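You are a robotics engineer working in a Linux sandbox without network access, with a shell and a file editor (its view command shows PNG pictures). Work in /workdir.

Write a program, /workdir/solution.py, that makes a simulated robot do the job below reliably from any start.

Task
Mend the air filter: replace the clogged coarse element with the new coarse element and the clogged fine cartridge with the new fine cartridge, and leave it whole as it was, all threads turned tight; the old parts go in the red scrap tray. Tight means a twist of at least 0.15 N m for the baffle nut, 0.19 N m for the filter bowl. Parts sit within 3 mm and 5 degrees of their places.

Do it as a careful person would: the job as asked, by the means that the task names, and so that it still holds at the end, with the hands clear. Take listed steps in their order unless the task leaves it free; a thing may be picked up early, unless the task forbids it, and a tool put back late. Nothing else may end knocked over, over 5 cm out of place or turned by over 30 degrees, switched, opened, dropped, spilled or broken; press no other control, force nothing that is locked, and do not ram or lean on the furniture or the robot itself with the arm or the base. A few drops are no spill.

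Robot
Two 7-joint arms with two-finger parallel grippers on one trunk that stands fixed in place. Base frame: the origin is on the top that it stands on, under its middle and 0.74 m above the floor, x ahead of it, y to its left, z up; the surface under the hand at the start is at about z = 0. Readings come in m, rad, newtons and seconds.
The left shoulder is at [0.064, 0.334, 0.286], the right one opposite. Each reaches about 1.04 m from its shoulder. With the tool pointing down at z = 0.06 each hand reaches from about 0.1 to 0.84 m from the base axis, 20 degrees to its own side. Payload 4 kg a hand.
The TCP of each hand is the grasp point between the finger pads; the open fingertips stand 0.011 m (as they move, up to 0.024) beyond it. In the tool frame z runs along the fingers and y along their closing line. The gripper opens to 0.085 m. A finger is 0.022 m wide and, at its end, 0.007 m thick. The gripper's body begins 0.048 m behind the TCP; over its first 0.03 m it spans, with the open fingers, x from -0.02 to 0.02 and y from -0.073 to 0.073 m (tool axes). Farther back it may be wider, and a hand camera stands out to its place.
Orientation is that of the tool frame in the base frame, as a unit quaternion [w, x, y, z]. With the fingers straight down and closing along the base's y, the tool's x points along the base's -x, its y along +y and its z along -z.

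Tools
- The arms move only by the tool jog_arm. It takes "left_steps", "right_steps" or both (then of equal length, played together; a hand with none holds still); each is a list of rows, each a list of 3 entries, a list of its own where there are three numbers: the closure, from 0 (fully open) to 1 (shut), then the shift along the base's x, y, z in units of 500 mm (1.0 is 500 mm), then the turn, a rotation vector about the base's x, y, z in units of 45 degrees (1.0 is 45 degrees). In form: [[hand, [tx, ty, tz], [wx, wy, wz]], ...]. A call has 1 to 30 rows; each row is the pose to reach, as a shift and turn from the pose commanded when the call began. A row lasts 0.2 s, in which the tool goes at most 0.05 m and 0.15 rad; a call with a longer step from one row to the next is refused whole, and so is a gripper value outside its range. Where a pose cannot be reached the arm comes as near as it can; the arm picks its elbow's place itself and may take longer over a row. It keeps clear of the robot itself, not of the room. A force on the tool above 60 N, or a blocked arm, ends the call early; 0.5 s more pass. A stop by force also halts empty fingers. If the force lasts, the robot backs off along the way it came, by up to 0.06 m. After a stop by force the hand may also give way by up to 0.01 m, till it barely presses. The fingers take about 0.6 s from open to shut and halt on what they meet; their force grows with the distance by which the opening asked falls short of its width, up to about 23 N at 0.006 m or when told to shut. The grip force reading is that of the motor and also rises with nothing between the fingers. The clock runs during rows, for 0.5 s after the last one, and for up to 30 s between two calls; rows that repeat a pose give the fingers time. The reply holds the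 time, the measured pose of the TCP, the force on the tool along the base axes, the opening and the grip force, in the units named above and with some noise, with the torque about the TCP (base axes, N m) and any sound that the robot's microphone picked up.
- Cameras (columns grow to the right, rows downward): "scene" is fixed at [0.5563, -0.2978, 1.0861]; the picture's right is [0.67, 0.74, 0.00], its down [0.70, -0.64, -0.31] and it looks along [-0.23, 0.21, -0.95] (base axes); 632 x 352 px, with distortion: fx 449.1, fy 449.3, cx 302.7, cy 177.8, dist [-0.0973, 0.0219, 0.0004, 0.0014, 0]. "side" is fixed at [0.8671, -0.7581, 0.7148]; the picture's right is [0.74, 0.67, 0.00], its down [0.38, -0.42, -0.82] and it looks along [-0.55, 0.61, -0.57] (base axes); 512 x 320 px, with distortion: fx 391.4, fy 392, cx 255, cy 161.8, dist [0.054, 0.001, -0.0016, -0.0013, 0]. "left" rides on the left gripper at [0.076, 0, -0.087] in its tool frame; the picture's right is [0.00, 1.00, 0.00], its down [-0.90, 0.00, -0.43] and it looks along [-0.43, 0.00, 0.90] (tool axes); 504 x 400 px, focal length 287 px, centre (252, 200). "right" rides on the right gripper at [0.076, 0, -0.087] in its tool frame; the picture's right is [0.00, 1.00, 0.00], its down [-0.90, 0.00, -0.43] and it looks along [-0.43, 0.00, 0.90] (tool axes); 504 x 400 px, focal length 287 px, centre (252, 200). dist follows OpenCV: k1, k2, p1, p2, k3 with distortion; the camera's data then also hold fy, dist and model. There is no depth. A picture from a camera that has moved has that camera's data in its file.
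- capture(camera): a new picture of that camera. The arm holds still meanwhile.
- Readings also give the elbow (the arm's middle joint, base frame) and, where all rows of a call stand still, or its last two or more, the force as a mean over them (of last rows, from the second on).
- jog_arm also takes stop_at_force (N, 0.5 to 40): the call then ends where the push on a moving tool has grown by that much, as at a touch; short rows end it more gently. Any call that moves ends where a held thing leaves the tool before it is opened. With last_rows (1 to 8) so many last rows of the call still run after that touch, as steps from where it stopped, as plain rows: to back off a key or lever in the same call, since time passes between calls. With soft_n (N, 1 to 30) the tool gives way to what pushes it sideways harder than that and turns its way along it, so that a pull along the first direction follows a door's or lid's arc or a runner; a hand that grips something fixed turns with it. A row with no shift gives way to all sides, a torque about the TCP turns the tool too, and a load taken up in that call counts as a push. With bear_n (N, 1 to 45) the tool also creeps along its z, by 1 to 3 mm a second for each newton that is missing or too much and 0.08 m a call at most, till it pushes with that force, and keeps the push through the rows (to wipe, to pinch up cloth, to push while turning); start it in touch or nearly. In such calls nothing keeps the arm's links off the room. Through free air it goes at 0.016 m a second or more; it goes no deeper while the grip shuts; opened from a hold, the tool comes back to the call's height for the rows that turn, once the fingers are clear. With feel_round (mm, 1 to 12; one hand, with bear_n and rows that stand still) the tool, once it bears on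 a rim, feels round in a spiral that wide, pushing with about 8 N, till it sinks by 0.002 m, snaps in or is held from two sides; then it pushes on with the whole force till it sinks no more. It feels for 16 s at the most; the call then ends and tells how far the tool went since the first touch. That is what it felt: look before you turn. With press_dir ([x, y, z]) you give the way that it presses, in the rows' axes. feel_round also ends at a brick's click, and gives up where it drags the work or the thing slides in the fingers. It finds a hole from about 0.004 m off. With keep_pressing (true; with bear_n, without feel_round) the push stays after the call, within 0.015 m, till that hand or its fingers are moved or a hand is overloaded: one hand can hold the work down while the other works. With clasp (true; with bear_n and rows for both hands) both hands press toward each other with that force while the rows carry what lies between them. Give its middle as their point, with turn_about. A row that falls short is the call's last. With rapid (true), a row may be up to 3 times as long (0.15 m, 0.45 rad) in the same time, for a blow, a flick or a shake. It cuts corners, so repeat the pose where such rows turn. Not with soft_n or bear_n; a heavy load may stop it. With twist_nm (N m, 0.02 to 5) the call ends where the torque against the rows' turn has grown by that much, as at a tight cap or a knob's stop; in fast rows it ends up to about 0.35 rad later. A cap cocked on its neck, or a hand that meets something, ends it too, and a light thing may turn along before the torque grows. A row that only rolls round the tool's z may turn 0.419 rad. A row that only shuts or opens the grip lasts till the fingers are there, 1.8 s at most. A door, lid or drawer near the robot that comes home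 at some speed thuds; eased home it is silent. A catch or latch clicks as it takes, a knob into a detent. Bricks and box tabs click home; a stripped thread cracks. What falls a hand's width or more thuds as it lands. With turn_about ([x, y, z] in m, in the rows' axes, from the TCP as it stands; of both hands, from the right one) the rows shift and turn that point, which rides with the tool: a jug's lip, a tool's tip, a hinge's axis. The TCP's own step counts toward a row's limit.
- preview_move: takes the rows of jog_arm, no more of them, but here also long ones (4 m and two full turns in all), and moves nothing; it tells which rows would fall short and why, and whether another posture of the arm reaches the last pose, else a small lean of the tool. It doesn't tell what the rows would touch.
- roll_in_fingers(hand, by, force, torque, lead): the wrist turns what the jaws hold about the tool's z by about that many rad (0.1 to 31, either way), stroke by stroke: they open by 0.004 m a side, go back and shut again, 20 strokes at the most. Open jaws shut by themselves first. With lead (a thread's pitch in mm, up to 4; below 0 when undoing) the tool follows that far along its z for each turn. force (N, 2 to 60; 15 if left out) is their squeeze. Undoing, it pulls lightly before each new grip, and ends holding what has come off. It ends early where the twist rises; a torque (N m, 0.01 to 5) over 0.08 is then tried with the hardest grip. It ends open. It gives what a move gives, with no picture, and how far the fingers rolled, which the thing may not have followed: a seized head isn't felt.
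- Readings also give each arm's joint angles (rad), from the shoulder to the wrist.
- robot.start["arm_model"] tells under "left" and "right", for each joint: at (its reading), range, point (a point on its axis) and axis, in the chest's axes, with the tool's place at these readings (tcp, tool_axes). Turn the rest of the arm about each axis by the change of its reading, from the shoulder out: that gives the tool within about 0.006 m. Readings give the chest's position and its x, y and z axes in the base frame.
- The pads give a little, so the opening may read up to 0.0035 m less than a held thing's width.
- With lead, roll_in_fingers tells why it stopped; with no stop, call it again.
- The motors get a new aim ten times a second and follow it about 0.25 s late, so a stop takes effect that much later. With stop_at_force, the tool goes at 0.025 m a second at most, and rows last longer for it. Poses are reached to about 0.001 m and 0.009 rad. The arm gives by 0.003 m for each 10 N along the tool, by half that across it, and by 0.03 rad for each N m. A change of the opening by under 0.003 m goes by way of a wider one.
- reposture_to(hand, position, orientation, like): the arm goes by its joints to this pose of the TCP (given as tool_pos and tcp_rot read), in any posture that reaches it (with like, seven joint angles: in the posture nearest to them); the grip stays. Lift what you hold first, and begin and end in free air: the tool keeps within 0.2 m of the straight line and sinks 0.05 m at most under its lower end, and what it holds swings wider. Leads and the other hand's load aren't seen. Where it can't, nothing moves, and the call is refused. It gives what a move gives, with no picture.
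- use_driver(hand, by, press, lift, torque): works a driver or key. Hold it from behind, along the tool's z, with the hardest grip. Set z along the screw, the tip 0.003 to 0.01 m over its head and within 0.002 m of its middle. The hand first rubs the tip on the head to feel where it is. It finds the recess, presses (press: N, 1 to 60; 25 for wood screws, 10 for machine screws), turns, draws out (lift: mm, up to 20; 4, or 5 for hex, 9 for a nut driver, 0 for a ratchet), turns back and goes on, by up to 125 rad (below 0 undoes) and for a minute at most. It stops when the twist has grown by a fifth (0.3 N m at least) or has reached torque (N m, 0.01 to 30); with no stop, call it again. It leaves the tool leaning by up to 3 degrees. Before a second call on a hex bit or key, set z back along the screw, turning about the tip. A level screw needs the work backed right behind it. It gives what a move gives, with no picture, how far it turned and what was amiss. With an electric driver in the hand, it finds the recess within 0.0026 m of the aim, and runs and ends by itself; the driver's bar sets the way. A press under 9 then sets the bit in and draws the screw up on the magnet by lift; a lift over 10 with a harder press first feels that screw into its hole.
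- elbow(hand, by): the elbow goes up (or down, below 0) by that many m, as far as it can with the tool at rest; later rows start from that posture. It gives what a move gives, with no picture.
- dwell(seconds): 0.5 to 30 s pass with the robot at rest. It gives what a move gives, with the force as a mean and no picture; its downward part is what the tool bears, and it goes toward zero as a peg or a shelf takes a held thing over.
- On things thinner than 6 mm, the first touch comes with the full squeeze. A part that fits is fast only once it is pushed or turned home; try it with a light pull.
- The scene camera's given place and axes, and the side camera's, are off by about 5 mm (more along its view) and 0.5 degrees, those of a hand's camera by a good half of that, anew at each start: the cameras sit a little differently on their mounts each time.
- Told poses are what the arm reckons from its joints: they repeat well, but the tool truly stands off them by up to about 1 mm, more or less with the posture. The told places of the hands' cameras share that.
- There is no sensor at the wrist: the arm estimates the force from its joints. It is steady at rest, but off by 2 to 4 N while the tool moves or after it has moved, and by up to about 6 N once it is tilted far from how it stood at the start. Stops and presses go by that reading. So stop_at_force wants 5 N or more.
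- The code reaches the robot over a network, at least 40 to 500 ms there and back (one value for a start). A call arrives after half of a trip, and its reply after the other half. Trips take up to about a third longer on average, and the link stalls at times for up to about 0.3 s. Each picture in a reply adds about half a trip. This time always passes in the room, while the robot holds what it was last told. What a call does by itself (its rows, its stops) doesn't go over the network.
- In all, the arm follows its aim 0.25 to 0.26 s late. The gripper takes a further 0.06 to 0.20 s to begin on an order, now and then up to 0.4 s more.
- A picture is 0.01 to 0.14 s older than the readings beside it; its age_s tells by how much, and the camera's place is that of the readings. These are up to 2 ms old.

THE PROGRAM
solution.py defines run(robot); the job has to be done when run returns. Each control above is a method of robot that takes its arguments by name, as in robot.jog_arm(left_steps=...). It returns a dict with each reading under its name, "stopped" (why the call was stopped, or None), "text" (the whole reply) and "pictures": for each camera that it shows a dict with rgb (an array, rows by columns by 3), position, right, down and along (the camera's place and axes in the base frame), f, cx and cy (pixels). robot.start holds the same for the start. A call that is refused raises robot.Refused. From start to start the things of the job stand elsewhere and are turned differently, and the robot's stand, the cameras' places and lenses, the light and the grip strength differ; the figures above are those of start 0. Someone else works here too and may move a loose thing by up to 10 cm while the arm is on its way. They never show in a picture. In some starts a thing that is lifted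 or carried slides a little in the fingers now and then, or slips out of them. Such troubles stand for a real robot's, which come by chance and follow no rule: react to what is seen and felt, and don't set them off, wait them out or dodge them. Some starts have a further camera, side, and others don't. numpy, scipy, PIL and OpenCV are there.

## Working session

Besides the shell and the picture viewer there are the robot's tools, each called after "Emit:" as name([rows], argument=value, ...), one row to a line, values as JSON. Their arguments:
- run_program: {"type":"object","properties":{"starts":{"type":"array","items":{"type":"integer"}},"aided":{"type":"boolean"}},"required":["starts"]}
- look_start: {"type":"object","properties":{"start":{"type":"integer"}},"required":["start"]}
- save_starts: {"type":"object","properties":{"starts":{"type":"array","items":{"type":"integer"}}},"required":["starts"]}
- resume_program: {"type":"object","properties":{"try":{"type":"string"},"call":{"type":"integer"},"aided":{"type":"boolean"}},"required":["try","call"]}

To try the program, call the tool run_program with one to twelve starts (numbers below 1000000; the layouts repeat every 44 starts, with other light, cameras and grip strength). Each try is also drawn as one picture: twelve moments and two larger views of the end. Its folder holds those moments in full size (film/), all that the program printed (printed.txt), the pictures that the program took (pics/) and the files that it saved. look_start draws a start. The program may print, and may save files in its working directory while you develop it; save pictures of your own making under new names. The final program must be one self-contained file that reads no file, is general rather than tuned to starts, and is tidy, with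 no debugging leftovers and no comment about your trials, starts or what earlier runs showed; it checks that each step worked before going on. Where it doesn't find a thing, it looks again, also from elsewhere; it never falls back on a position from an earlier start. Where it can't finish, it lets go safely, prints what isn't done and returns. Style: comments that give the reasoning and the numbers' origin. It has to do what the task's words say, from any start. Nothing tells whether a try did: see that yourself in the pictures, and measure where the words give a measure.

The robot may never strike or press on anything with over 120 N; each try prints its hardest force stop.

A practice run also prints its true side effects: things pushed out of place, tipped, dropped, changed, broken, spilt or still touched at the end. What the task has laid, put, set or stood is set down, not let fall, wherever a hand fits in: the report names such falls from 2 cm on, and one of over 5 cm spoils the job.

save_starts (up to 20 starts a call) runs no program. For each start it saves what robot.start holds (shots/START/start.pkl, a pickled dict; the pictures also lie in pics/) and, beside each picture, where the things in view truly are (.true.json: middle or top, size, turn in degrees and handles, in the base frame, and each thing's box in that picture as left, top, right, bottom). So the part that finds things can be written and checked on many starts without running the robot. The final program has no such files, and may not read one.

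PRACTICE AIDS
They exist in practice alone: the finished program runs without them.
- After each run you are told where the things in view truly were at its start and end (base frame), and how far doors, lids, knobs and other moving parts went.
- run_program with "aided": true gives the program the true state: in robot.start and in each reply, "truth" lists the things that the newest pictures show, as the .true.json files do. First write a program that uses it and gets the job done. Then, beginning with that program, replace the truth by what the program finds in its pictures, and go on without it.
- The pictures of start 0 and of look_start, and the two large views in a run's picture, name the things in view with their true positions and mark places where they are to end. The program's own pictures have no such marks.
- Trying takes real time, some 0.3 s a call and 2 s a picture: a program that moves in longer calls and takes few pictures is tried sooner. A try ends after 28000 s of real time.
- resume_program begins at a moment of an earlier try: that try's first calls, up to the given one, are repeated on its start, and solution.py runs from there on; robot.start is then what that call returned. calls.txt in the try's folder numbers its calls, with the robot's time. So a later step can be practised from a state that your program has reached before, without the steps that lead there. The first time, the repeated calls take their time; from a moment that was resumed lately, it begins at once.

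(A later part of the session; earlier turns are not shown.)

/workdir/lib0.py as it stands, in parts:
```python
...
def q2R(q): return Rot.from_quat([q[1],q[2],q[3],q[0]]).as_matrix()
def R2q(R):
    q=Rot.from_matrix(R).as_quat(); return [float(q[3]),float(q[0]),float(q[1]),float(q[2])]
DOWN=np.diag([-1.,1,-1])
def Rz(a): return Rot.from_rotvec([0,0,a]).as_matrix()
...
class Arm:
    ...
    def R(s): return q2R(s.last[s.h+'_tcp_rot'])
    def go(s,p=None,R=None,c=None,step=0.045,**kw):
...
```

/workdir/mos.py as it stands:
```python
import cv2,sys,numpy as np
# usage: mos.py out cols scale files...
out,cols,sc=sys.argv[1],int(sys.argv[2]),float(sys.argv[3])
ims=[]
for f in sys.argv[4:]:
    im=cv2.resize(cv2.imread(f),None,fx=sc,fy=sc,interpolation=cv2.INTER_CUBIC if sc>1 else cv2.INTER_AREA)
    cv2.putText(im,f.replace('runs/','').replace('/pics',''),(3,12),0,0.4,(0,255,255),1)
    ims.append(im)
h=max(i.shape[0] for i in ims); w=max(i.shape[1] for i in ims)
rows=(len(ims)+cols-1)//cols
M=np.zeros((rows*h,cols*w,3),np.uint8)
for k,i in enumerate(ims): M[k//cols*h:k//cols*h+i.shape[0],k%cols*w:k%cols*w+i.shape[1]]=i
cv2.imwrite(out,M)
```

View /workdir/v/a.png

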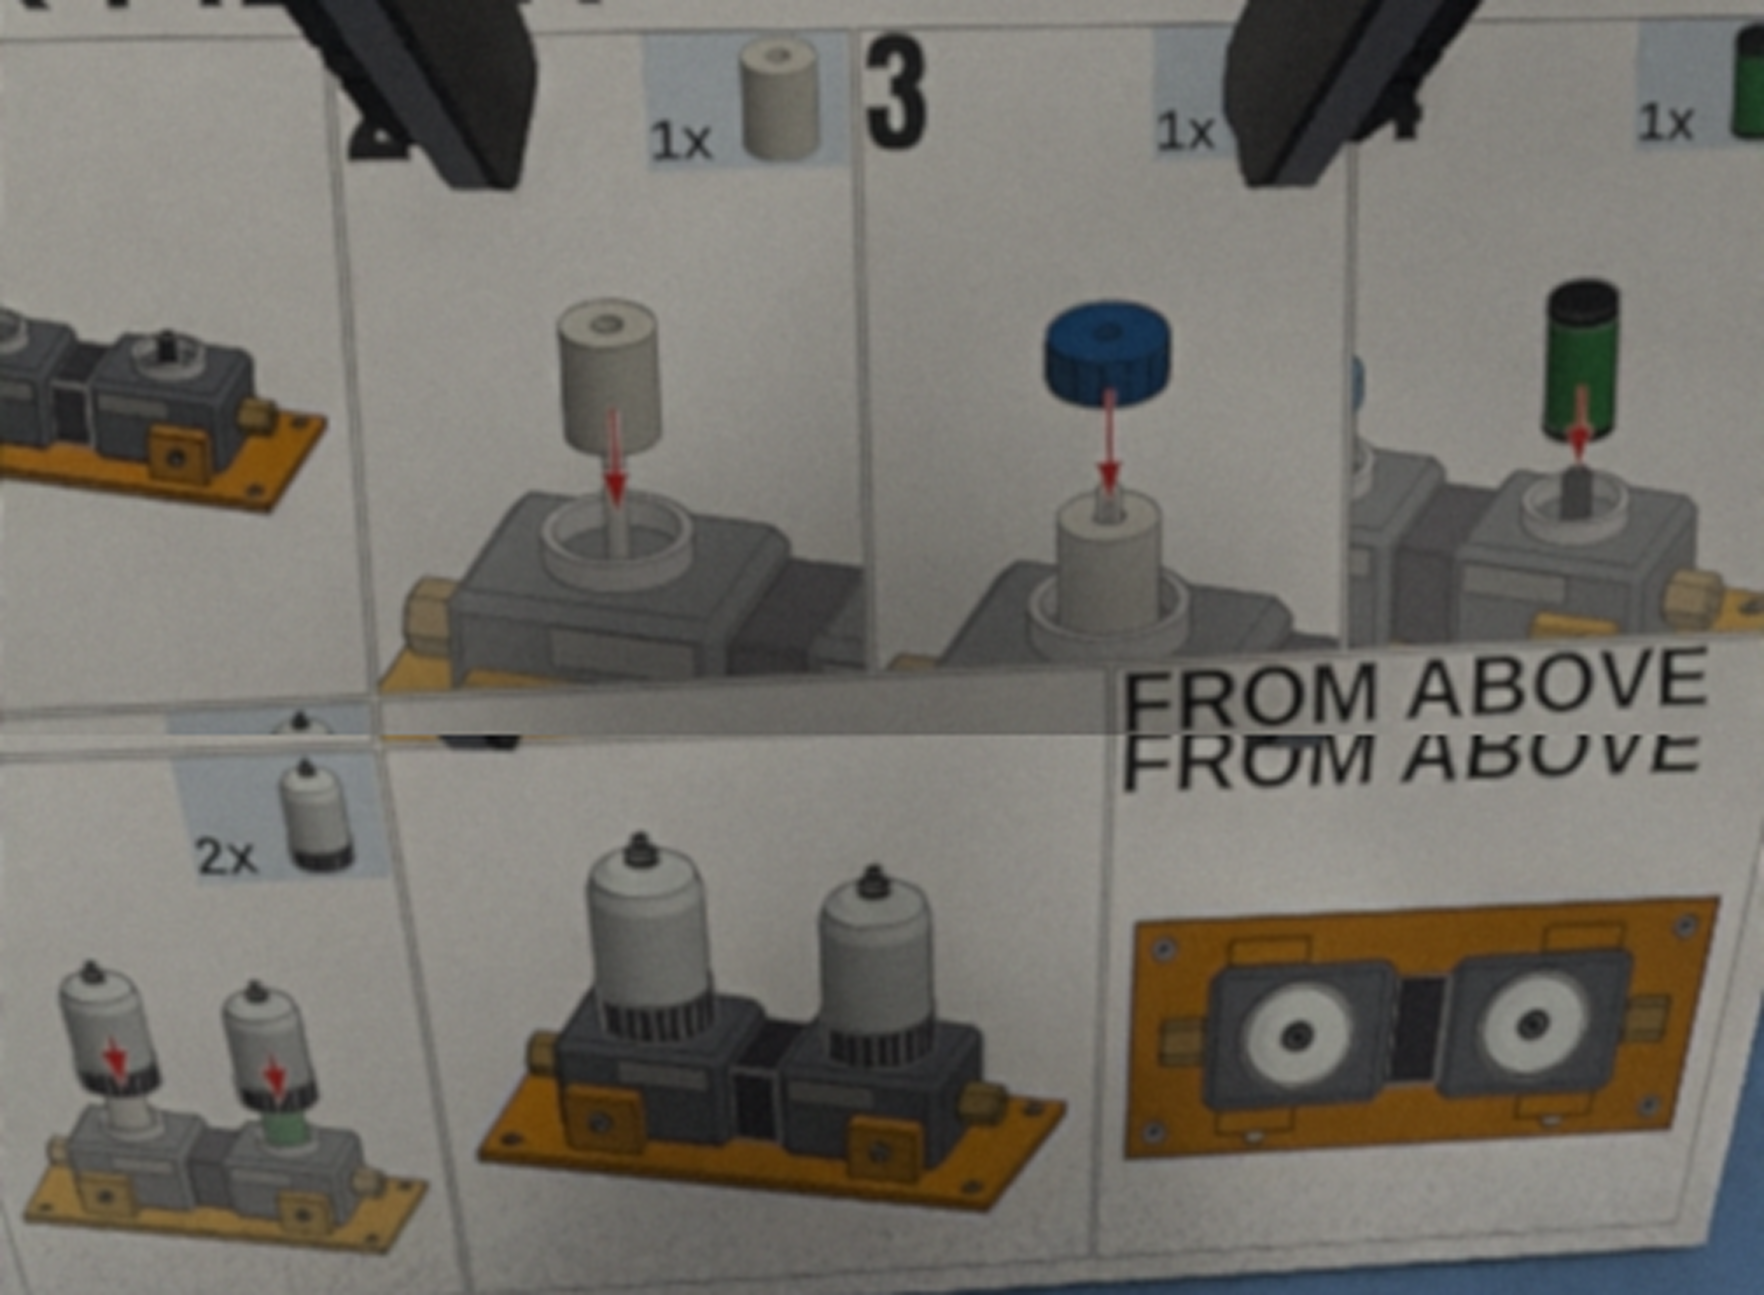

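View /workdir/v/b.png

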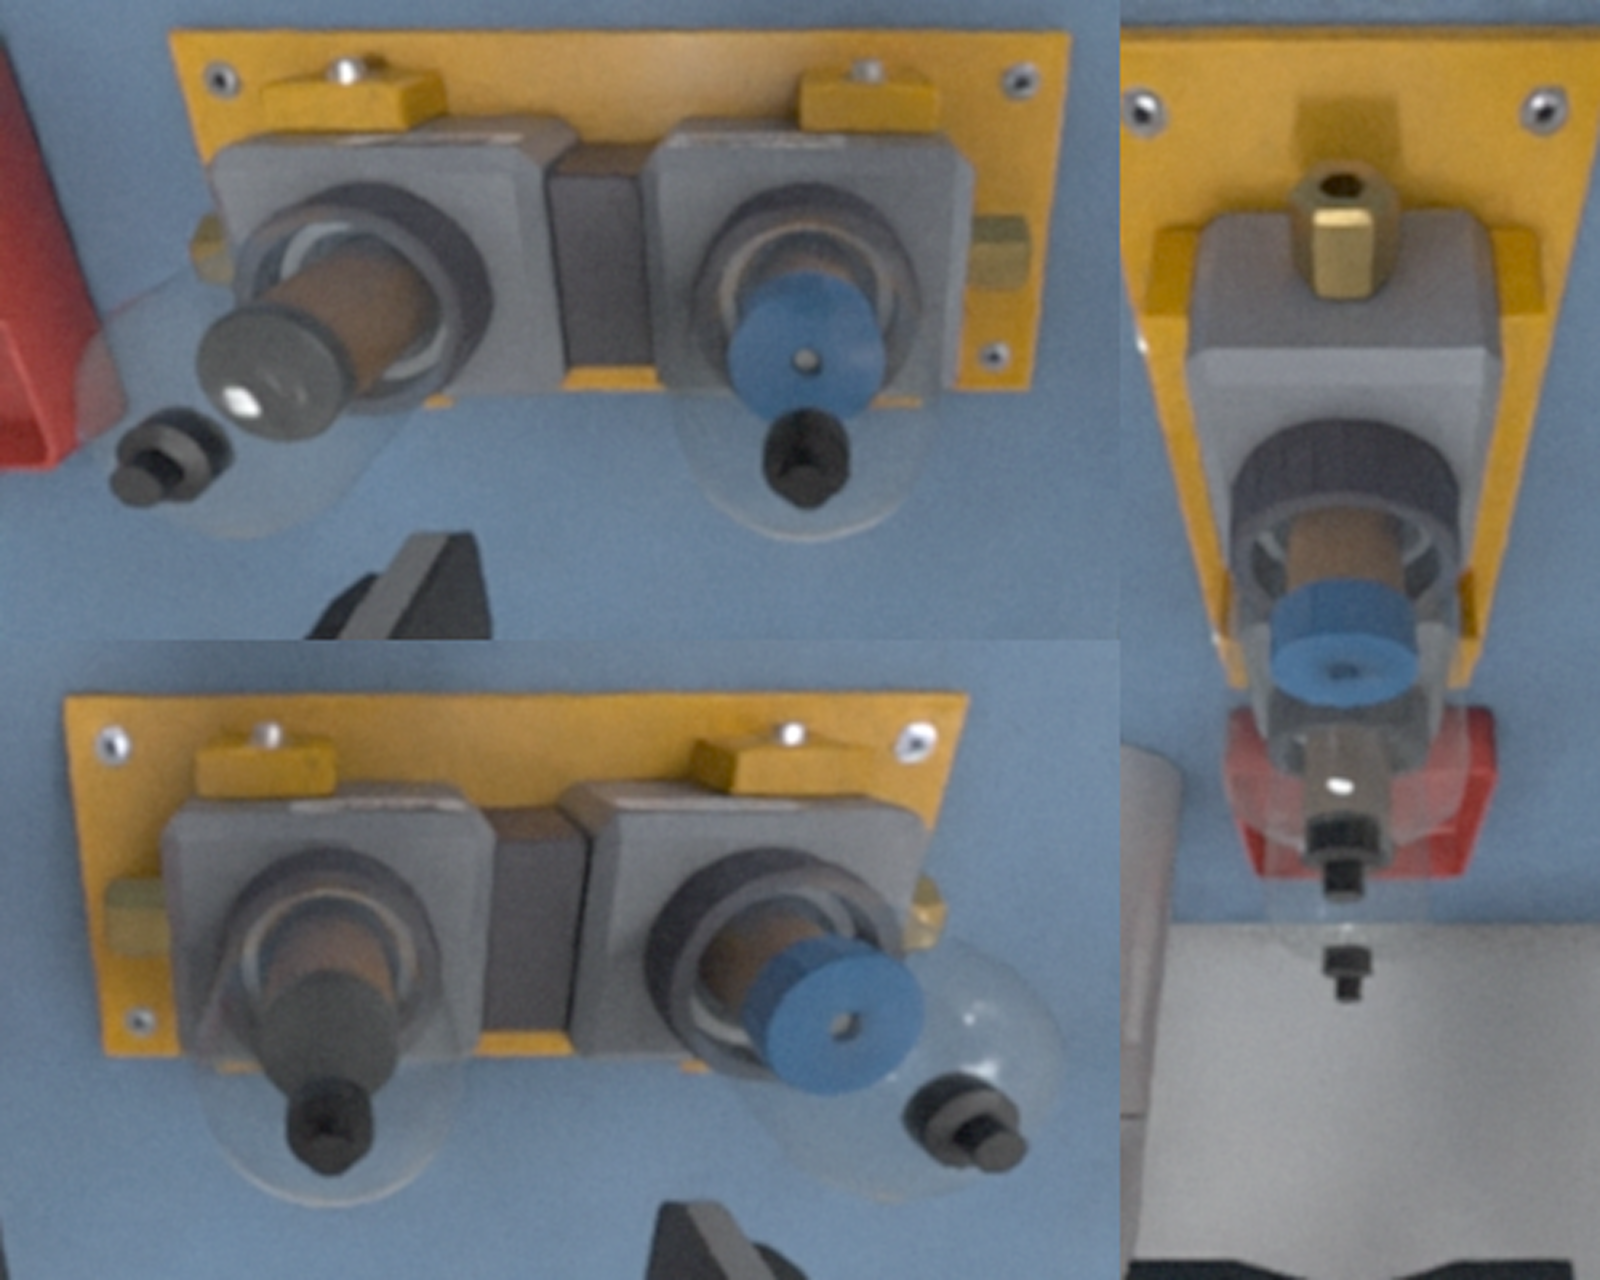

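```bash
cd /workdir; cat >> lib0.py <<'E'
def brief(r,h,tag=''):
    keep=[l for l in r['text'].split('\n') if not l.startswith(('left_','right_','chest','t:')) and 'joints allow' not in l]
    print(tag,'t',r.get('t'),'p',r.get(h+'_tool_pos'),'yaw %.2f'%np.arctan2(-q2R(r[h+'_tcp_rot'])[1,0],-q2R(r[h+'_tcp_rot'])[0,0]),'F',r.get(h+'_contact_force'),'T',r.get(h+'_wrist_torque'),'open',r.get(h+'_opening'),r.get(h+'_gripper_force'),'j7',r[h+'_joint angles'][6],'stop',r['stopped'],keep)
def tr(r,*names):
    for t in r.get('truth',[]):
        if 'centre' in t and any(n in t['name'] for n in names): print('    ',t['name'],t['centre'],t['yaw'],t['tilt'],t['foot_top_z'])
E
cat lib0.py > solution.py; cat >> solution.py <<'E'
def run(robot):
    L=Arm(robot,'left'); R=Arm(robot,'right'); h='right'
    cap=lambda: robot.capture(camera='right')
    L.go([0.3,0.4,0.42])
    D=Rz(np.pi/2)@DOWN
    R.go([0.318,-0.1,0.25],D); brief(R.last,h)
    R.go([0.318,-0.1,0.116],D); brief(R.last,h); cap()
    R.go(c=1); brief(R.last,h); tr(cap(),'bowl')
    for k in range(6):
        R.last=r=robot.roll_in_fingers(hand=h,by=-3.0,lead=-2,force=25); brief(r,h,'roll'); 
        if k==0: print({a:b for a,b in r.items() if not a.startswith(('left','right','text','truth'))})
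        tr(cap(),'bowl')
        if r[h+'_opening']<0.05: break
E
```

```text
(no output)
```

Emit:
run_program(starts=[0], aided=true)

```text
start 0: the program ran to its end; ended at 127 s after 16 calls; force stops 0; side effects: fl bowl0 is still touched; picture: runs/006_start0/film.png
truly, at the start (base frame, m): new coarse element middle [0.127, 0.036, 0.017], turned 44.0 degrees; new fine cartridge middle [0.232, -0.195, 0.028], turned -66.0 degrees; baffle nut middle [0.318, -0.1, 0.102], turned 0.0 degrees; filter bowl middle [0.318, -0.1, 0.109], turned 0.0 degrees; filter bowl middle [0.422, -0.1, 0.109], turned 0.0 degrees; clogged coarse element middle [0.318, -0.1, 0.079], turned 0.0 degrees; clogged fine cartridge middle [0.422, -0.1, 0.09], turned 0.0 degrees; red scrap tray top [0.63, -0.095, 0.004], turned 0.0 degrees; filter leaflet middle [0.405, 0.147, 0.133], turned -6.0 degrees; red scrap tray middle [0.63, -0.095, 0.018], turned 0.0 degrees
truly, at the end (base frame, m): new coarse element middle [0.127, 0.036, 0.017], turned 44.0 degrees; new fine cartridge middle [0.232, -0.195, 0.028], turned -66.0 degrees; baffle nut middle [0.318, -0.1, 0.102], turned 0.0 degrees; filter bowl middle [0.318, -0.1, 0.119], turned 117.0 degrees; filter bowl middle [0.422, -0.1, 0.109], turned 0.0 degrees; clogged coarse element middle [0.318, -0.1, 0.079], turned 0.0 degrees; clogged fine cartridge middle [0.422, -0.1, 0.09], turned 0.0 degrees; red scrap tray top [0.63, -0.095, 0.004], turned 0.0 degrees; filter leaflet middle [0.405, 0.147, 0.133], turned -6.0 degrees; red scrap tray middle [0.63, -0.095, 0.018], turned 0.0 degrees
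 0 [0.062, 0.156]
roll t 31.2 p [0.318, -0.0997, 0.1169] yaw -1.73 F [-0.4, -0.1, -0.4] T [0.15, 0.05, -0.01] open 0.0733 0.1 j7 0.532 stop None ['the left upper arm leant on something, up to 14 N', 'hardest press of base, trunk or arm so far: 39 N', 'stops so far: 1', 'fingers rolled: -3.002', 'strokes: 3']
{'stopped': None, 't': 31.2, 'the left upper arm leant on something, up to 14 N': '', 'chest position': [0.0001, 0.0001, 0.2858], 'chest axes': [[1.0, 0.0, 0.0], [0.0, 1.0, 0.0002], [0.0, -0.0002, 1.0]], 'hardest press of base, trunk or arm so far': '39 N', 'stops so far': 1, 'fingers rolled': -3.002, 'strokes': 3, 'pictures': {}}
     filter bowl [0.318, -0.1, 0.11] 172.0 0 [0.063, 0.157]
     filter bowl [0.422, -0.1, 0.109] 0.0 0 [0.062, 0.156]
roll t 44.0 p [0.3178, -0.1013, 0.118] yaw 1.27 F [-1.9, 0.6, -0.2] T [0.16, -0.06, 0.09] open 0.0733 0.1 j7 2.88 stop None ['the left upper arm leant on something, up to 15 N', 'hardest press of base, trunk or arm so far: 39 N', 'stops so far: 1', 'fingers rolled: -3.002', 'strokes: 2']
     filter bowl [0.318, -0.1, 0.111] -16.0 0 [0.064, 0.158]
     filter bowl [0.422, -0.1, 0.109] 0.0 0 [0.062, 0.156]
roll t 75.4 p [0.3184, -0.0999, 0.1193] yaw 1.13 F [-0.5, -0.7, -0.7] T [0.42, -0.18, 0.08] open 0.0733 0.0 j7 2.658 stop None ['the left upper arm leant on something, up to 18 N', 'hardest press of base, trunk or arm so far: 39 N', 'stops so far: 1', 'fingers rolled: -3.002', 'strokes: 3']
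     filter bowl [0.318, -0.1, 0.112] 156.0 0 [0.065, 0.159]
     filter bowl [0.422, -0.1, 0.109] 0.0 0 [0.062, 0.156]
roll t 106.9 p [0.3182, -0.1002, 0.1203] yaw 0.99 F [0.3, -0.4, -0.2] T [0.22, 0.04, 0.01] open 0.0733 0.1 j7 2.525 stop None ['the left upper arm leant on something, up to 19 N', 'hardest press of base, trunk or arm so far: 39 N', 'stops so far: 1', 'fingers rolled: -3.002', 'strokes: 3']
     filter bowl [0.318, -0.1, 0.113] -32.0 0 [0.066, 0.16]
     filter bowl [0.422, -0.1, 0.109] 0.0 0 [0.062, 0.156]
roll t 125.6 p [0.3183, -0.1006, 0.1266] yaw 1.51 F [0.6, 0.6, -1.4] T [0.14, 0.23, 0.0] open 0.0483 22.5 j7 2.923 stop it has come off its thread and is still held ['the left upper arm leant on something, up to 21 N', 'hardest press of base, trunk or arm so far: 39 N', 'stops so far: 1', 'fingers rolled: -2.618', 'strokes: 2', 'stopped: it has come off its thread and is still held']
     filter bowl [0.318, -0.1, 0.119] 117.0 1 [0.072, 0.167]
     filter bowl [0.422, -0.1, 0.109] 0.0 0 [0.062, 0.156]
```

```bash
cd /workdir; head -c 1800 runs/006_start0/printed.txt; cat runs/006_start0/calls.txt | cut -c1-200
```

```text
STOP stopped in row 10 (left hand): the arm was blocked (upper arm on something outside); the commanded pose is now the measured one
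 t 6.6 p [0.3176, -0.0994, 0.2497] yaw 1.58 F [0.2, -0.4, 0.4] T [0.15, -0.14, 0.11] open 0.0851 0.2 j7 -2.166 stop None ['the left upper arm leant on something, up to 14 N', 'hardest press of base, trunk or arm so far: 39 N', 'stops so far: 1']
 t 8.2 p [0.3185, -0.1013, 0.1152] yaw 1.56 F [-0.8, -1.0, -1.3] T [0.07, 0.08, 0.06] open 0.0851 0.0 j7 -1.932 stop None ['the left upper arm leant on something, up to 15 N', 'hardest press of base, trunk or arm so far: 39 N', 'stops so far: 1']
 t 11.1 p [0.3182, -0.1009, 0.116] yaw 1.56 F [-0.9, -2.9, -0.3] T [0.42, 0.18, 0.09] open 0.0488 22.2 j7 -1.929 stop None ['the left upper arm leant on something, up to 12 N', 'hardest press of base, trunk or arm so far: 39 N', 'stops so far: 1']
     filter bowl [0.318, -0.1, 0.109] 0.0 0 [0.062, 0.156]
     filter bowl [0.422, -0.1, 0.109] 0.0 0 [0.062, 0.156]
roll t 31.2 p [0.318, -0.0997, 0.1169] yaw -1.73 F [-0.4, -0.1, -0.4] T [0.15, 0.05, -0.01] open 0.0733 0.1 j7 0.532 stop None ['the left upper arm leant on something, up to 14 N', 'hardest press of base, trunk or arm so far: 39 N', 'stops so far: 1', 'fingers rolled: -3.002', 'strokes: 3']
{'stopped': None, 't': 31.2, 'the left upper arm leant on something, up to 14 N': '', 'chest position': [0.0001, 0.0001, 0.2858], 'chest axes': [[1.0, 0.0, 0.0], [0.0, 1.0, 0.0002], [0.0, -0.0002, 1.0]], 'hardest press of base, trunk or arm so far': '39 N', 'stops so far': 1, 'fingers rolled': -3.002, 'strokes': 3, 'pictures': {}}
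     filter bowl [0.318, -0.1, 0.11] 172.0 0 [0.063, 0.157]
     filter bowl [0.422, -0.1, 0.109] 0.0 0 [0.062, 0.156]
roll t 44.0 p [0.3178, -0.1013, 0.118] yaw 1.27 F [-1.9, 0.6, -01 3.1 s jog_arm
2 6.6 s jog_arm
3 8.2 s jog_arm
4 8.7 s capture
5 11.1 s jog_arm
6 11.7 s capture
7 31.2 s roll_in_fingers
8 31.7 s capture
9 44.0 s roll_in_fingers
10 44.5 s capture
11 75.4 s roll_in_fingers
12 76.0 s capture
13 106.9 s roll_in_fingers
14 107.5 s capture
15 125.6 s roll_in_fingers
16 126.2 s capture
```

View /workdir/runs/006_start0/film.png

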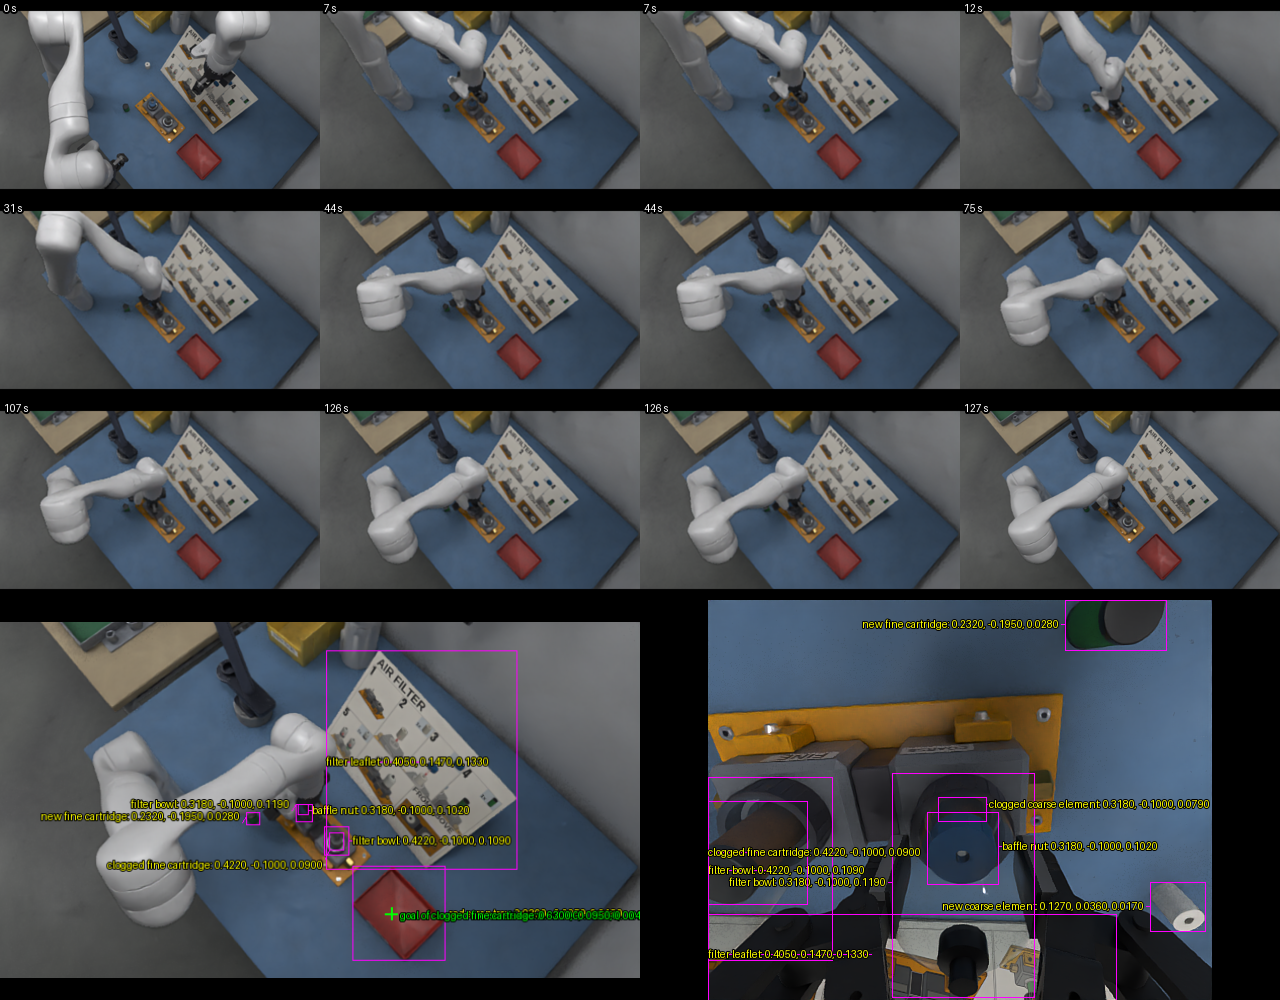

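```bash
cd /workdir; python3 mos.py v/a.png 3 1 shots/{16,18,41}/pics/000_scene.png shots/{16,18,41,0,1,6,20,32,10}/pics/000_side.png
```

```text
(no output)
```

View /workdir/v/a.png

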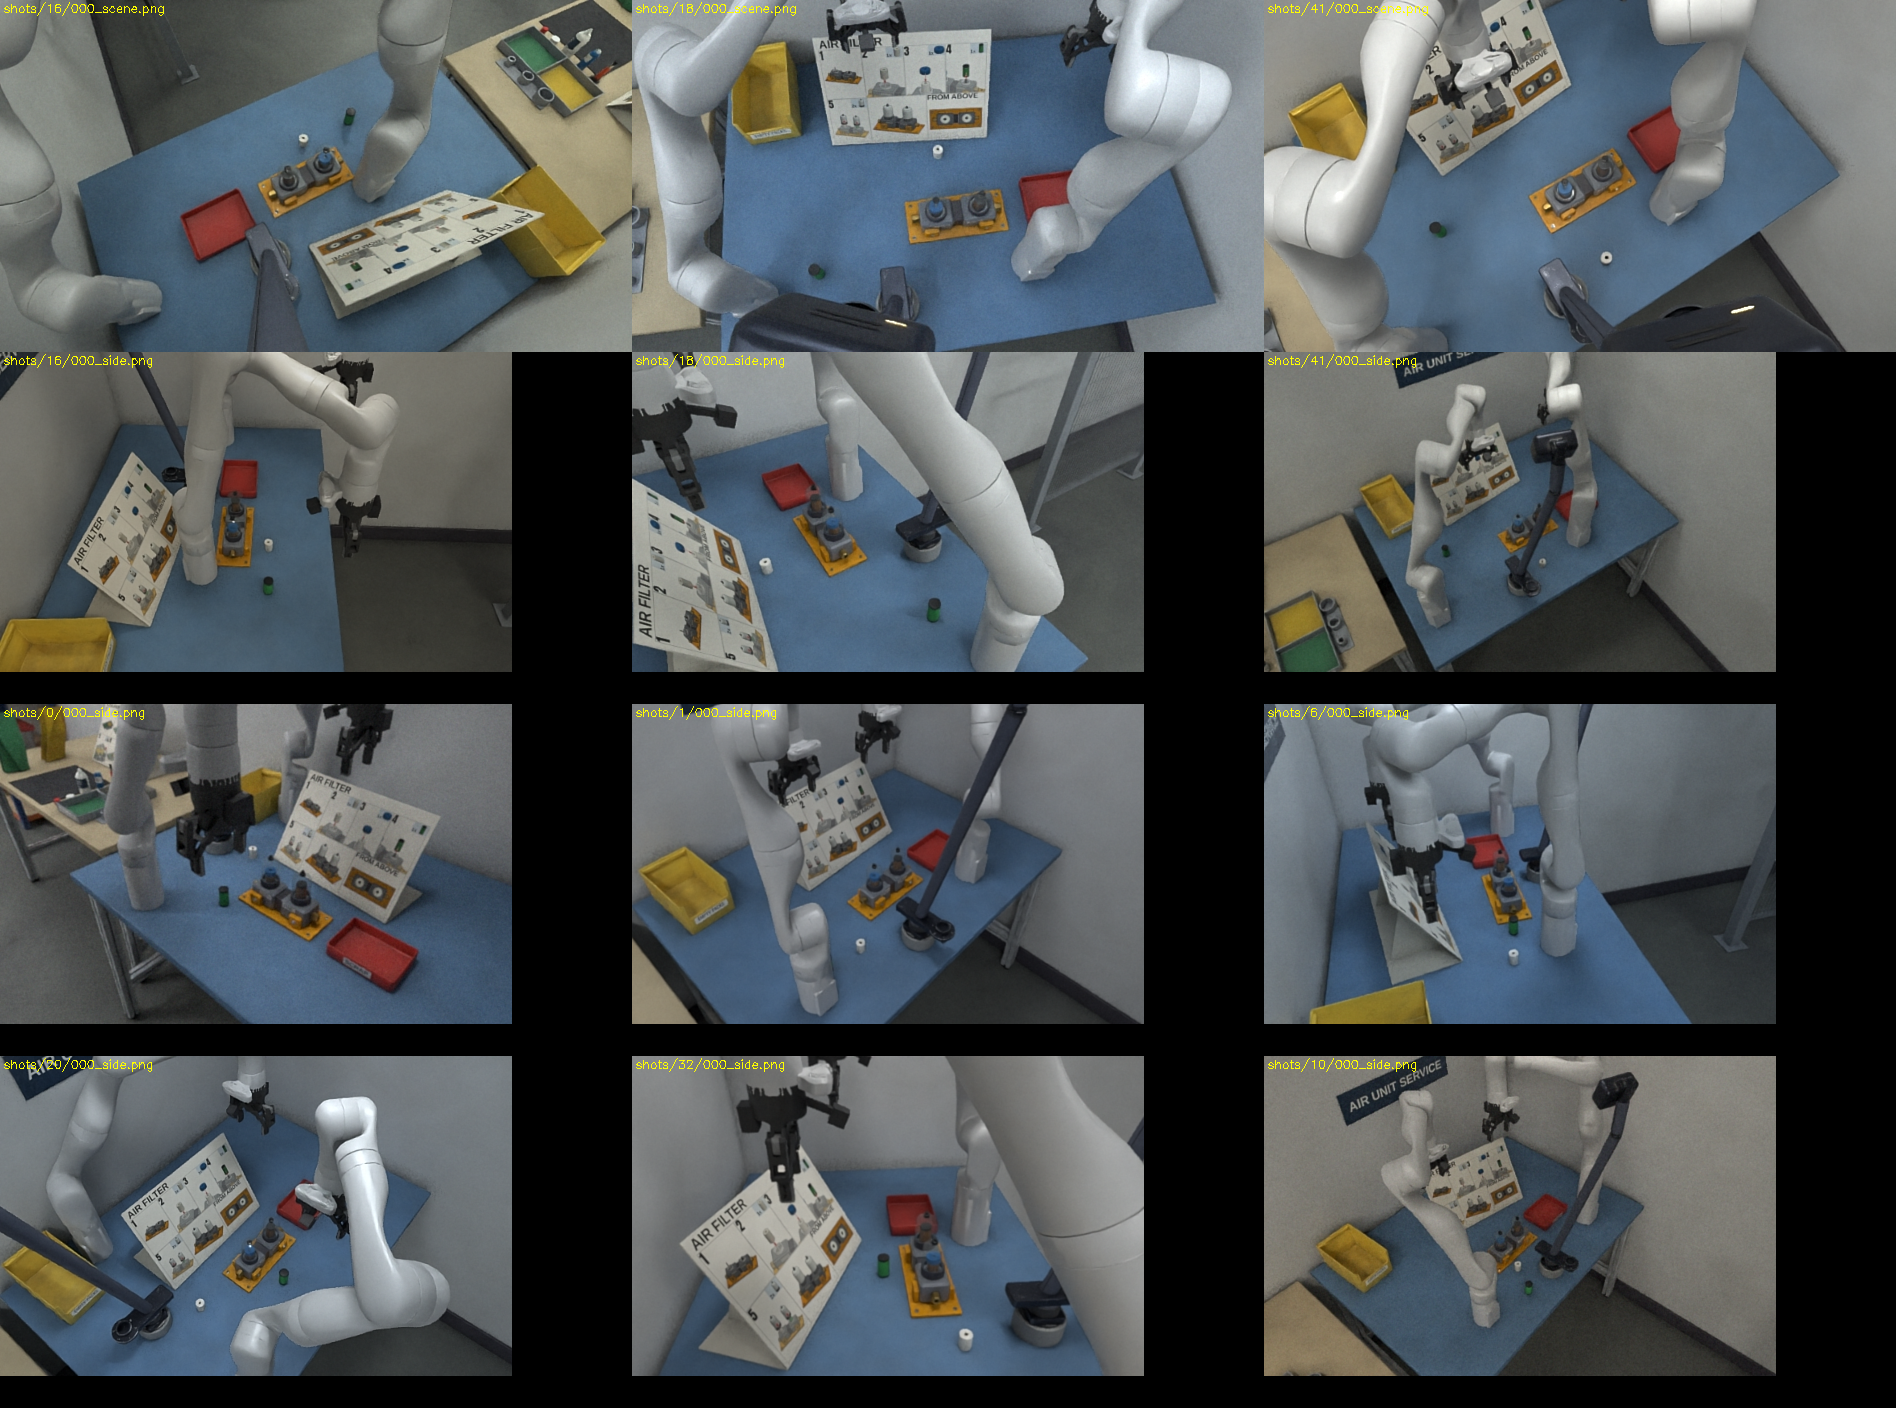

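```bash
cd /workdir; cat > cam.py <<'E'
import numpy as np,cv2,json,pickle,glob
def project(c,P):
    P=np.asarray(P,float); d=P-np.asarray(c['position'])
    z=d@np.asarray(c['along']); x=d@np.asarray(c['right'])/z; y=d@np.asarray(c['down'])/z
    if 'dist' in c:
        k1,k2,p1,p2,k3=c['dist']; r2=x*x+y*y; g=1+k1*r2+k2*r2*r2+k3*r2**3
        x,y=x*g+2*p1*x*y+p2*(r2+2*x*x),y*g+p1*(r2+2*y*y)+2*p2*x*y
    return np.stack([c['f']*x+c['cx'],c.get('fy',c['f'])*y+c['cy']],-1)
def load(f):
    c=json.load(open(f.replace('.png','.json'))); c['rgb']=cv2.imread(f)[...,::-1].copy(); return c
def truth(i):
    th={}
    for f in glob.glob(f'shots/{i}/pics/*.true.json'):
        for t in json.load(open(f))['things']:
            if 'centre' in t: th[t['name']]=t
            elif 'top' in t and t['name'] not in th: th[t['name']]=dict(t,centre=t['top'])
    return th
def frame(i):
    t=truth(i)['clogged fine cartridge']; a=np.radians(t['yaw']); u=np.array([np.cos(a),np.sin(a),0]); v=np.array([-u[1],u[0],0])
    o=np.array(t['centre'])-0.052*u; o[2]=0
    return o,u,v
def start(i): return pickle.load(open(f'shots/{i}/start.pkl','rb'))
E
python3 -c "
from cam import *
ims=[]
for i in (0,4,16,10,11,6):
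    o,u,v=frame(i); s=start(i)
    U,V=np.meshgrid(np.arange(-0.8,0.8,0.0025),np.arange(0.7,-0.5,-0.0025))
    P=o+U[...,None]*u+V[...,None]*v
    c=s['pictures']['scene']; px=project(c,P).astype(np.float32)
    im=cv2.remap(c['rgb'][...,::-1].copy(),px[...,0],px[...,1],cv2.INTER_LINEAR)
    for k in range(0,640,40): im[:,k]=im[:,k]//2+(100 if k==320 else 30)
    for k in range(0,480,40): im[k]=im[k]//2+(100 if k==280 else 30)
    ims.append(im)
cv2.imwrite('v/a.png',np.vstack([np.hstack(ims[:3]),np.hstack(ims[3:])]))
for i in range(44):
    o,u,v=frame(i); t=truth(i)
    f=lambda n: np.round([(np.array(t[n]['centre'])-o)@u,(np.array(t[n]['centre'])-o)@v],2) if n in t else None
    print(i,'robot',np.round([-o@u,-o@v],2),f('new coarse element'),f('new fine cartridge'),f('filter leaflet'),f('parts bin'))
" | awk 'NR%3==1'
```

```text
0 robot [-0.37  0.1 ] [-0.24  0.14] [-0.14 -0.1 ] [0.04 0.25] None
3 robot [-0.07 -0.2 ] [-0.29  0.08] [-0.21 -0.  ] [0.03 0.29] None
6 robot [ 0.08 -0.15] [-0.28  0.05] [-0.17  0.02] [-0.04  0.31] [-0.46  0.4 ]
9 robot [-0.37  0.1 ] [-0.16  0.12] [-0.1  -0.13] [0.12 0.23] None
12 robot [-0.37  0.1 ] [-0.31 -0.12] [-0.23  0.16] [0.08 0.21] None
15 robot [ 0.08 -0.2 ] [-0.25  0.03] [-0.02 -0.1 ] [-0.1  0.3] [-0.46  0.4 ]
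18 robot [-0.17 -0.2 ] [-0.02  0.18] [-0.35 -0.1 ] [-0.08  0.32] None
21 robot [-0.37  0.1 ] [-0.16 -0.05] [-0.19  0.19] [0.07 0.18] None
24 robot [ 0.03 -0.2 ] [-0.21 -0.02] [-0.1  -0.15] [-0.04  0.26] [-0.46  0.4 ]
27 robot [ 0.03 -0.2 ] [-0.19  0.02] [-0.24  0.1 ] [0.04 0.27] None
30 robot [-0.07 -0.2 ] [-0.22 -0.03] [-0.01 -0.08] [-0.06  0.34] None
33 robot [-0.37  0.1 ] [-0.22 -0.19] [-0.12 -0.1 ] [-0.04  0.22] None
36 robot [-0.37  0.1 ] [-0.2   0.02] [-0.17 -0.05] [0.02 0.28] None
39 robot [ 0.03 -0.2 ] [-0.15  0.15] [-0.22 -0.16] [0.07 0.34] [-0.46  0.4 ]
42 robot [ 0.03 -0.2 ] [-0.16  0.04] [0.   0.09] [-0.01  0.29] None
```

View /workdir/v/a.png

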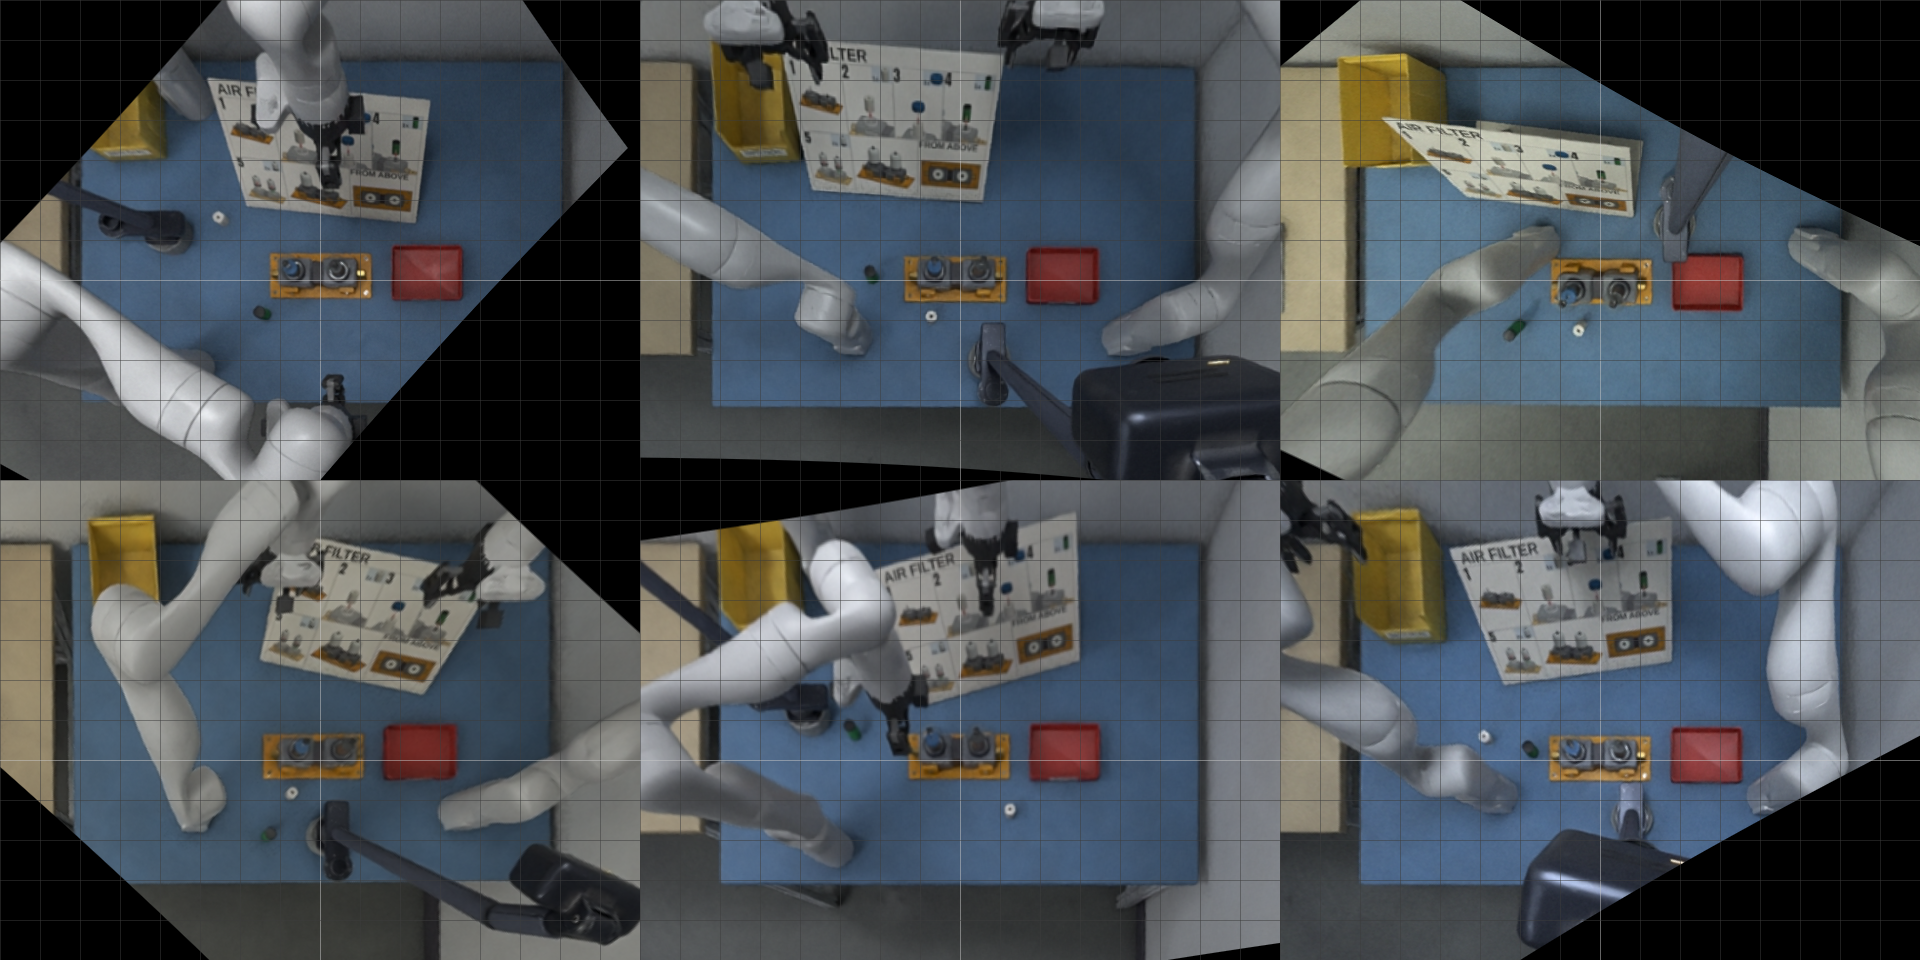

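```bash
cd /workdir; cat >> lib0.py <<'E'
class Kin:
    def __init__(s,start,h):
        m=start['arm_model'][h]; C=np.array(start['chest axes']).T; o=np.array(start['chest position'])
        s.at=np.array(m['at']); s.lo,s.hi=np.array(m['range']).T
        s.P=np.array(m['point'])@C.T+o; s.A=np.array(m['axis'])@C.T; s.A/=np.linalg.norm(s.A,axis=1)[:,None]
        s.tcp=C@m['tcp']+o; s.R=Rot.from_matrix(C@np.array(m['tool_axes']).T).as_matrix()
    def fk(s,q):
        R=np.eye(3); t=np.zeros(3); P=[];A=[]
        Rs=Rot.from_rotvec(s.A*(q-s.at)[:,None]).as_matrix()
        for i in range(7):
            P.append(R@s.P[i]+t); A.append(R@s.A[i])
            t=t+R@(s.P[i]-Rs[i]@s.P[i]); R=R@Rs[i]
        return R@s.tcp+t,R@s.R,np.array(P),np.array(A)
    def ik(s,p,R,q3=0.,q0=None):
        best=None
        az=np.arctan2(p[1]-s.P[0,1],p[0]-s.P[0,0])
        for j7 in (0.,2.,-2.):
            q=np.array([az*s.A[0,2],0.4,q3,1.5,0,1.2,j7])
            for it in range(60):
                t,Rt,P,A=s.fk(q)
                e=np.r_[p-t,0.3*Rot.from_matrix(R@Rt.T).as_rotvec()]
                if np.abs(e).max()<1e-5: break
                J=np.vstack([np.cross(A,t-P).T,0.3*A.T]); J[:,2]=0
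                dq=J.T@np.linalg.solve(J@J.T+1e-5*np.eye(6),e); q=q+dq*min(1,0.5/np.abs(dq).max())
            q=(q+np.pi)%(2*np.pi)-np.pi
            if np.abs(e).max()<1e-4: return q
def repo(a,K,p,R,q3=0.):
    q=K.ik(np.array(p,float),R,q3); print('  want',q.round(2))
    a.last=a.r.reposture_to(hand=a.h,position=list(map(float,p)),orientation=R2q(R),like=list(map(float,q)))
    post(a,'repo')
def post(a,tag=''):
    r=a.last;h=a.h
    print(tag,r['t'],r[h+'_tool_pos'],'q',r[h+'_joint angles'],'elb',r[h+'_elbow'],r['stopped'])
E
python3 -c "
from lib0 import *; from cam import *
s=start(0)
for h in ('left','right'):
    K=Kin(s,h); t,R,P,A=K.fk(np.zeros(7)); print(h,t.round(4),R.round(3),P.round(4),A.round(3),sep='\n')
    print(K.ik(np.array([.318,-.1,.25]),DOWN))
"
cat lib0.py > solution.py; cat >> solution.py <<'E'
def run(robot):
    L=Arm(robot,'left'); R=Arm(robot,'right'); h='right'
    KL=Kin(robot.start,'left'); KR=Kin(robot.start,'right')
    cap=lambda: robot.capture(camera='right')
    repo(L,KL,[0.42,0.28,0.42],DOWN)
    D=Rz(np.pi/4)@DOWN
    repo(R,KR,[0.318,-0.1,0.25],Rz(np.pi/2)@DOWN)
    R.go([0.318,-0.1,0.18]); post(R,'down')
    for k in range(3):
        R.go([0.318,-0.1,0.18],Rz(np.pi/2+1.5)@DOWN); post(R,'+')
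        R.go([0.318,-0.1,0.18],Rz(np.pi/2)@DOWN); post(R,'0')
    R.go([0.318,-0.1,0.3]); post(R,'up')
    R.go([0.318,-0.25,0.3]); post(R,'near')
    R.go([0.6,-0.1,0.3]); post(R,'far')
    R.last=robot.elbow(hand=h,by=0.3); post(R,'elbow'); brief(R.last,h)
    repo(R,KR,[0.318,-0.1,0.25],Rz(np.pi/2)@DOWN)
    repo(R,KR,[0.318,-0.1,0.25],Rz(np.pi/2+1.5)@DOWN)
    repo(R,KR,[0.318,-0.1,0.20],Rz(np.pi/2+1.5)@DOWN)
    r=robot.preview_move(right_steps=[[0,[-0.05*k/0.5,0.03*k/0.5,-0.01*k/.5],[0,0,0]] for k in range(1,8)]); print(r['text'])
E
```

```text
left
[0.06   0.3287 1.3305]
[[-1.  0. -0.]
 [-0. -1. -0.]
 [-0. -0.  1.]]
[[0.0602 0.3301 0.1575]
 [0.0601 0.3355 0.2858]
 [0.0602 0.3418 0.4963]
 [0.0601 0.3355 0.7066]
 [0.0601 0.329  0.915 ]
 [0.0601 0.3289 1.021 ]
 [0.0601 0.3287 1.1884]]
[[ 0.  0. -1.]
 [ 0.  1.  0.]
 [-0. -0.  1.]
 [ 0.  1.  0.]
 [-0. -0.  1.]
 [ 0.  1.  0.]
 [-0. -0.  1.]]
[1.02785395e+00 5.00595627e-01 0.00000000e+00 1.37866691e+00
 2.53713077e-05 1.26235285e+00 2.11360627e+00]
right
[ 0.0601 -0.3287  1.3305]
[[-1. -0. -0.]
 [ 0. -1. -0.]
 [-0. -0.  1.]]
[[ 0.06   -0.3299  0.1575]
 [ 0.06   -0.3353  0.2858]
 [ 0.06   -0.3417  0.4962]
 [ 0.06   -0.3353  0.7067]
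 [ 0.0601 -0.3289  0.9151]
 [ 0.06   -0.3287  1.021 ]
 [ 0.0601 -0.3287  1.1885]]
[[ 0.  0.  1.]
 [ 0.  1.  0.]
 [ 0. -0. -1.]
 [ 0.  1. -0.]
 [ 0.  0. -1.]
 [ 0.  1.  0.]
 [ 0.  0. -1.]]
[ 7.24533921e-01  1.55270326e-01  0.00000000e+00  1.88456666e+00
 -1.33746793e-04  1.10182275e+00  2.41734952e+00]
```

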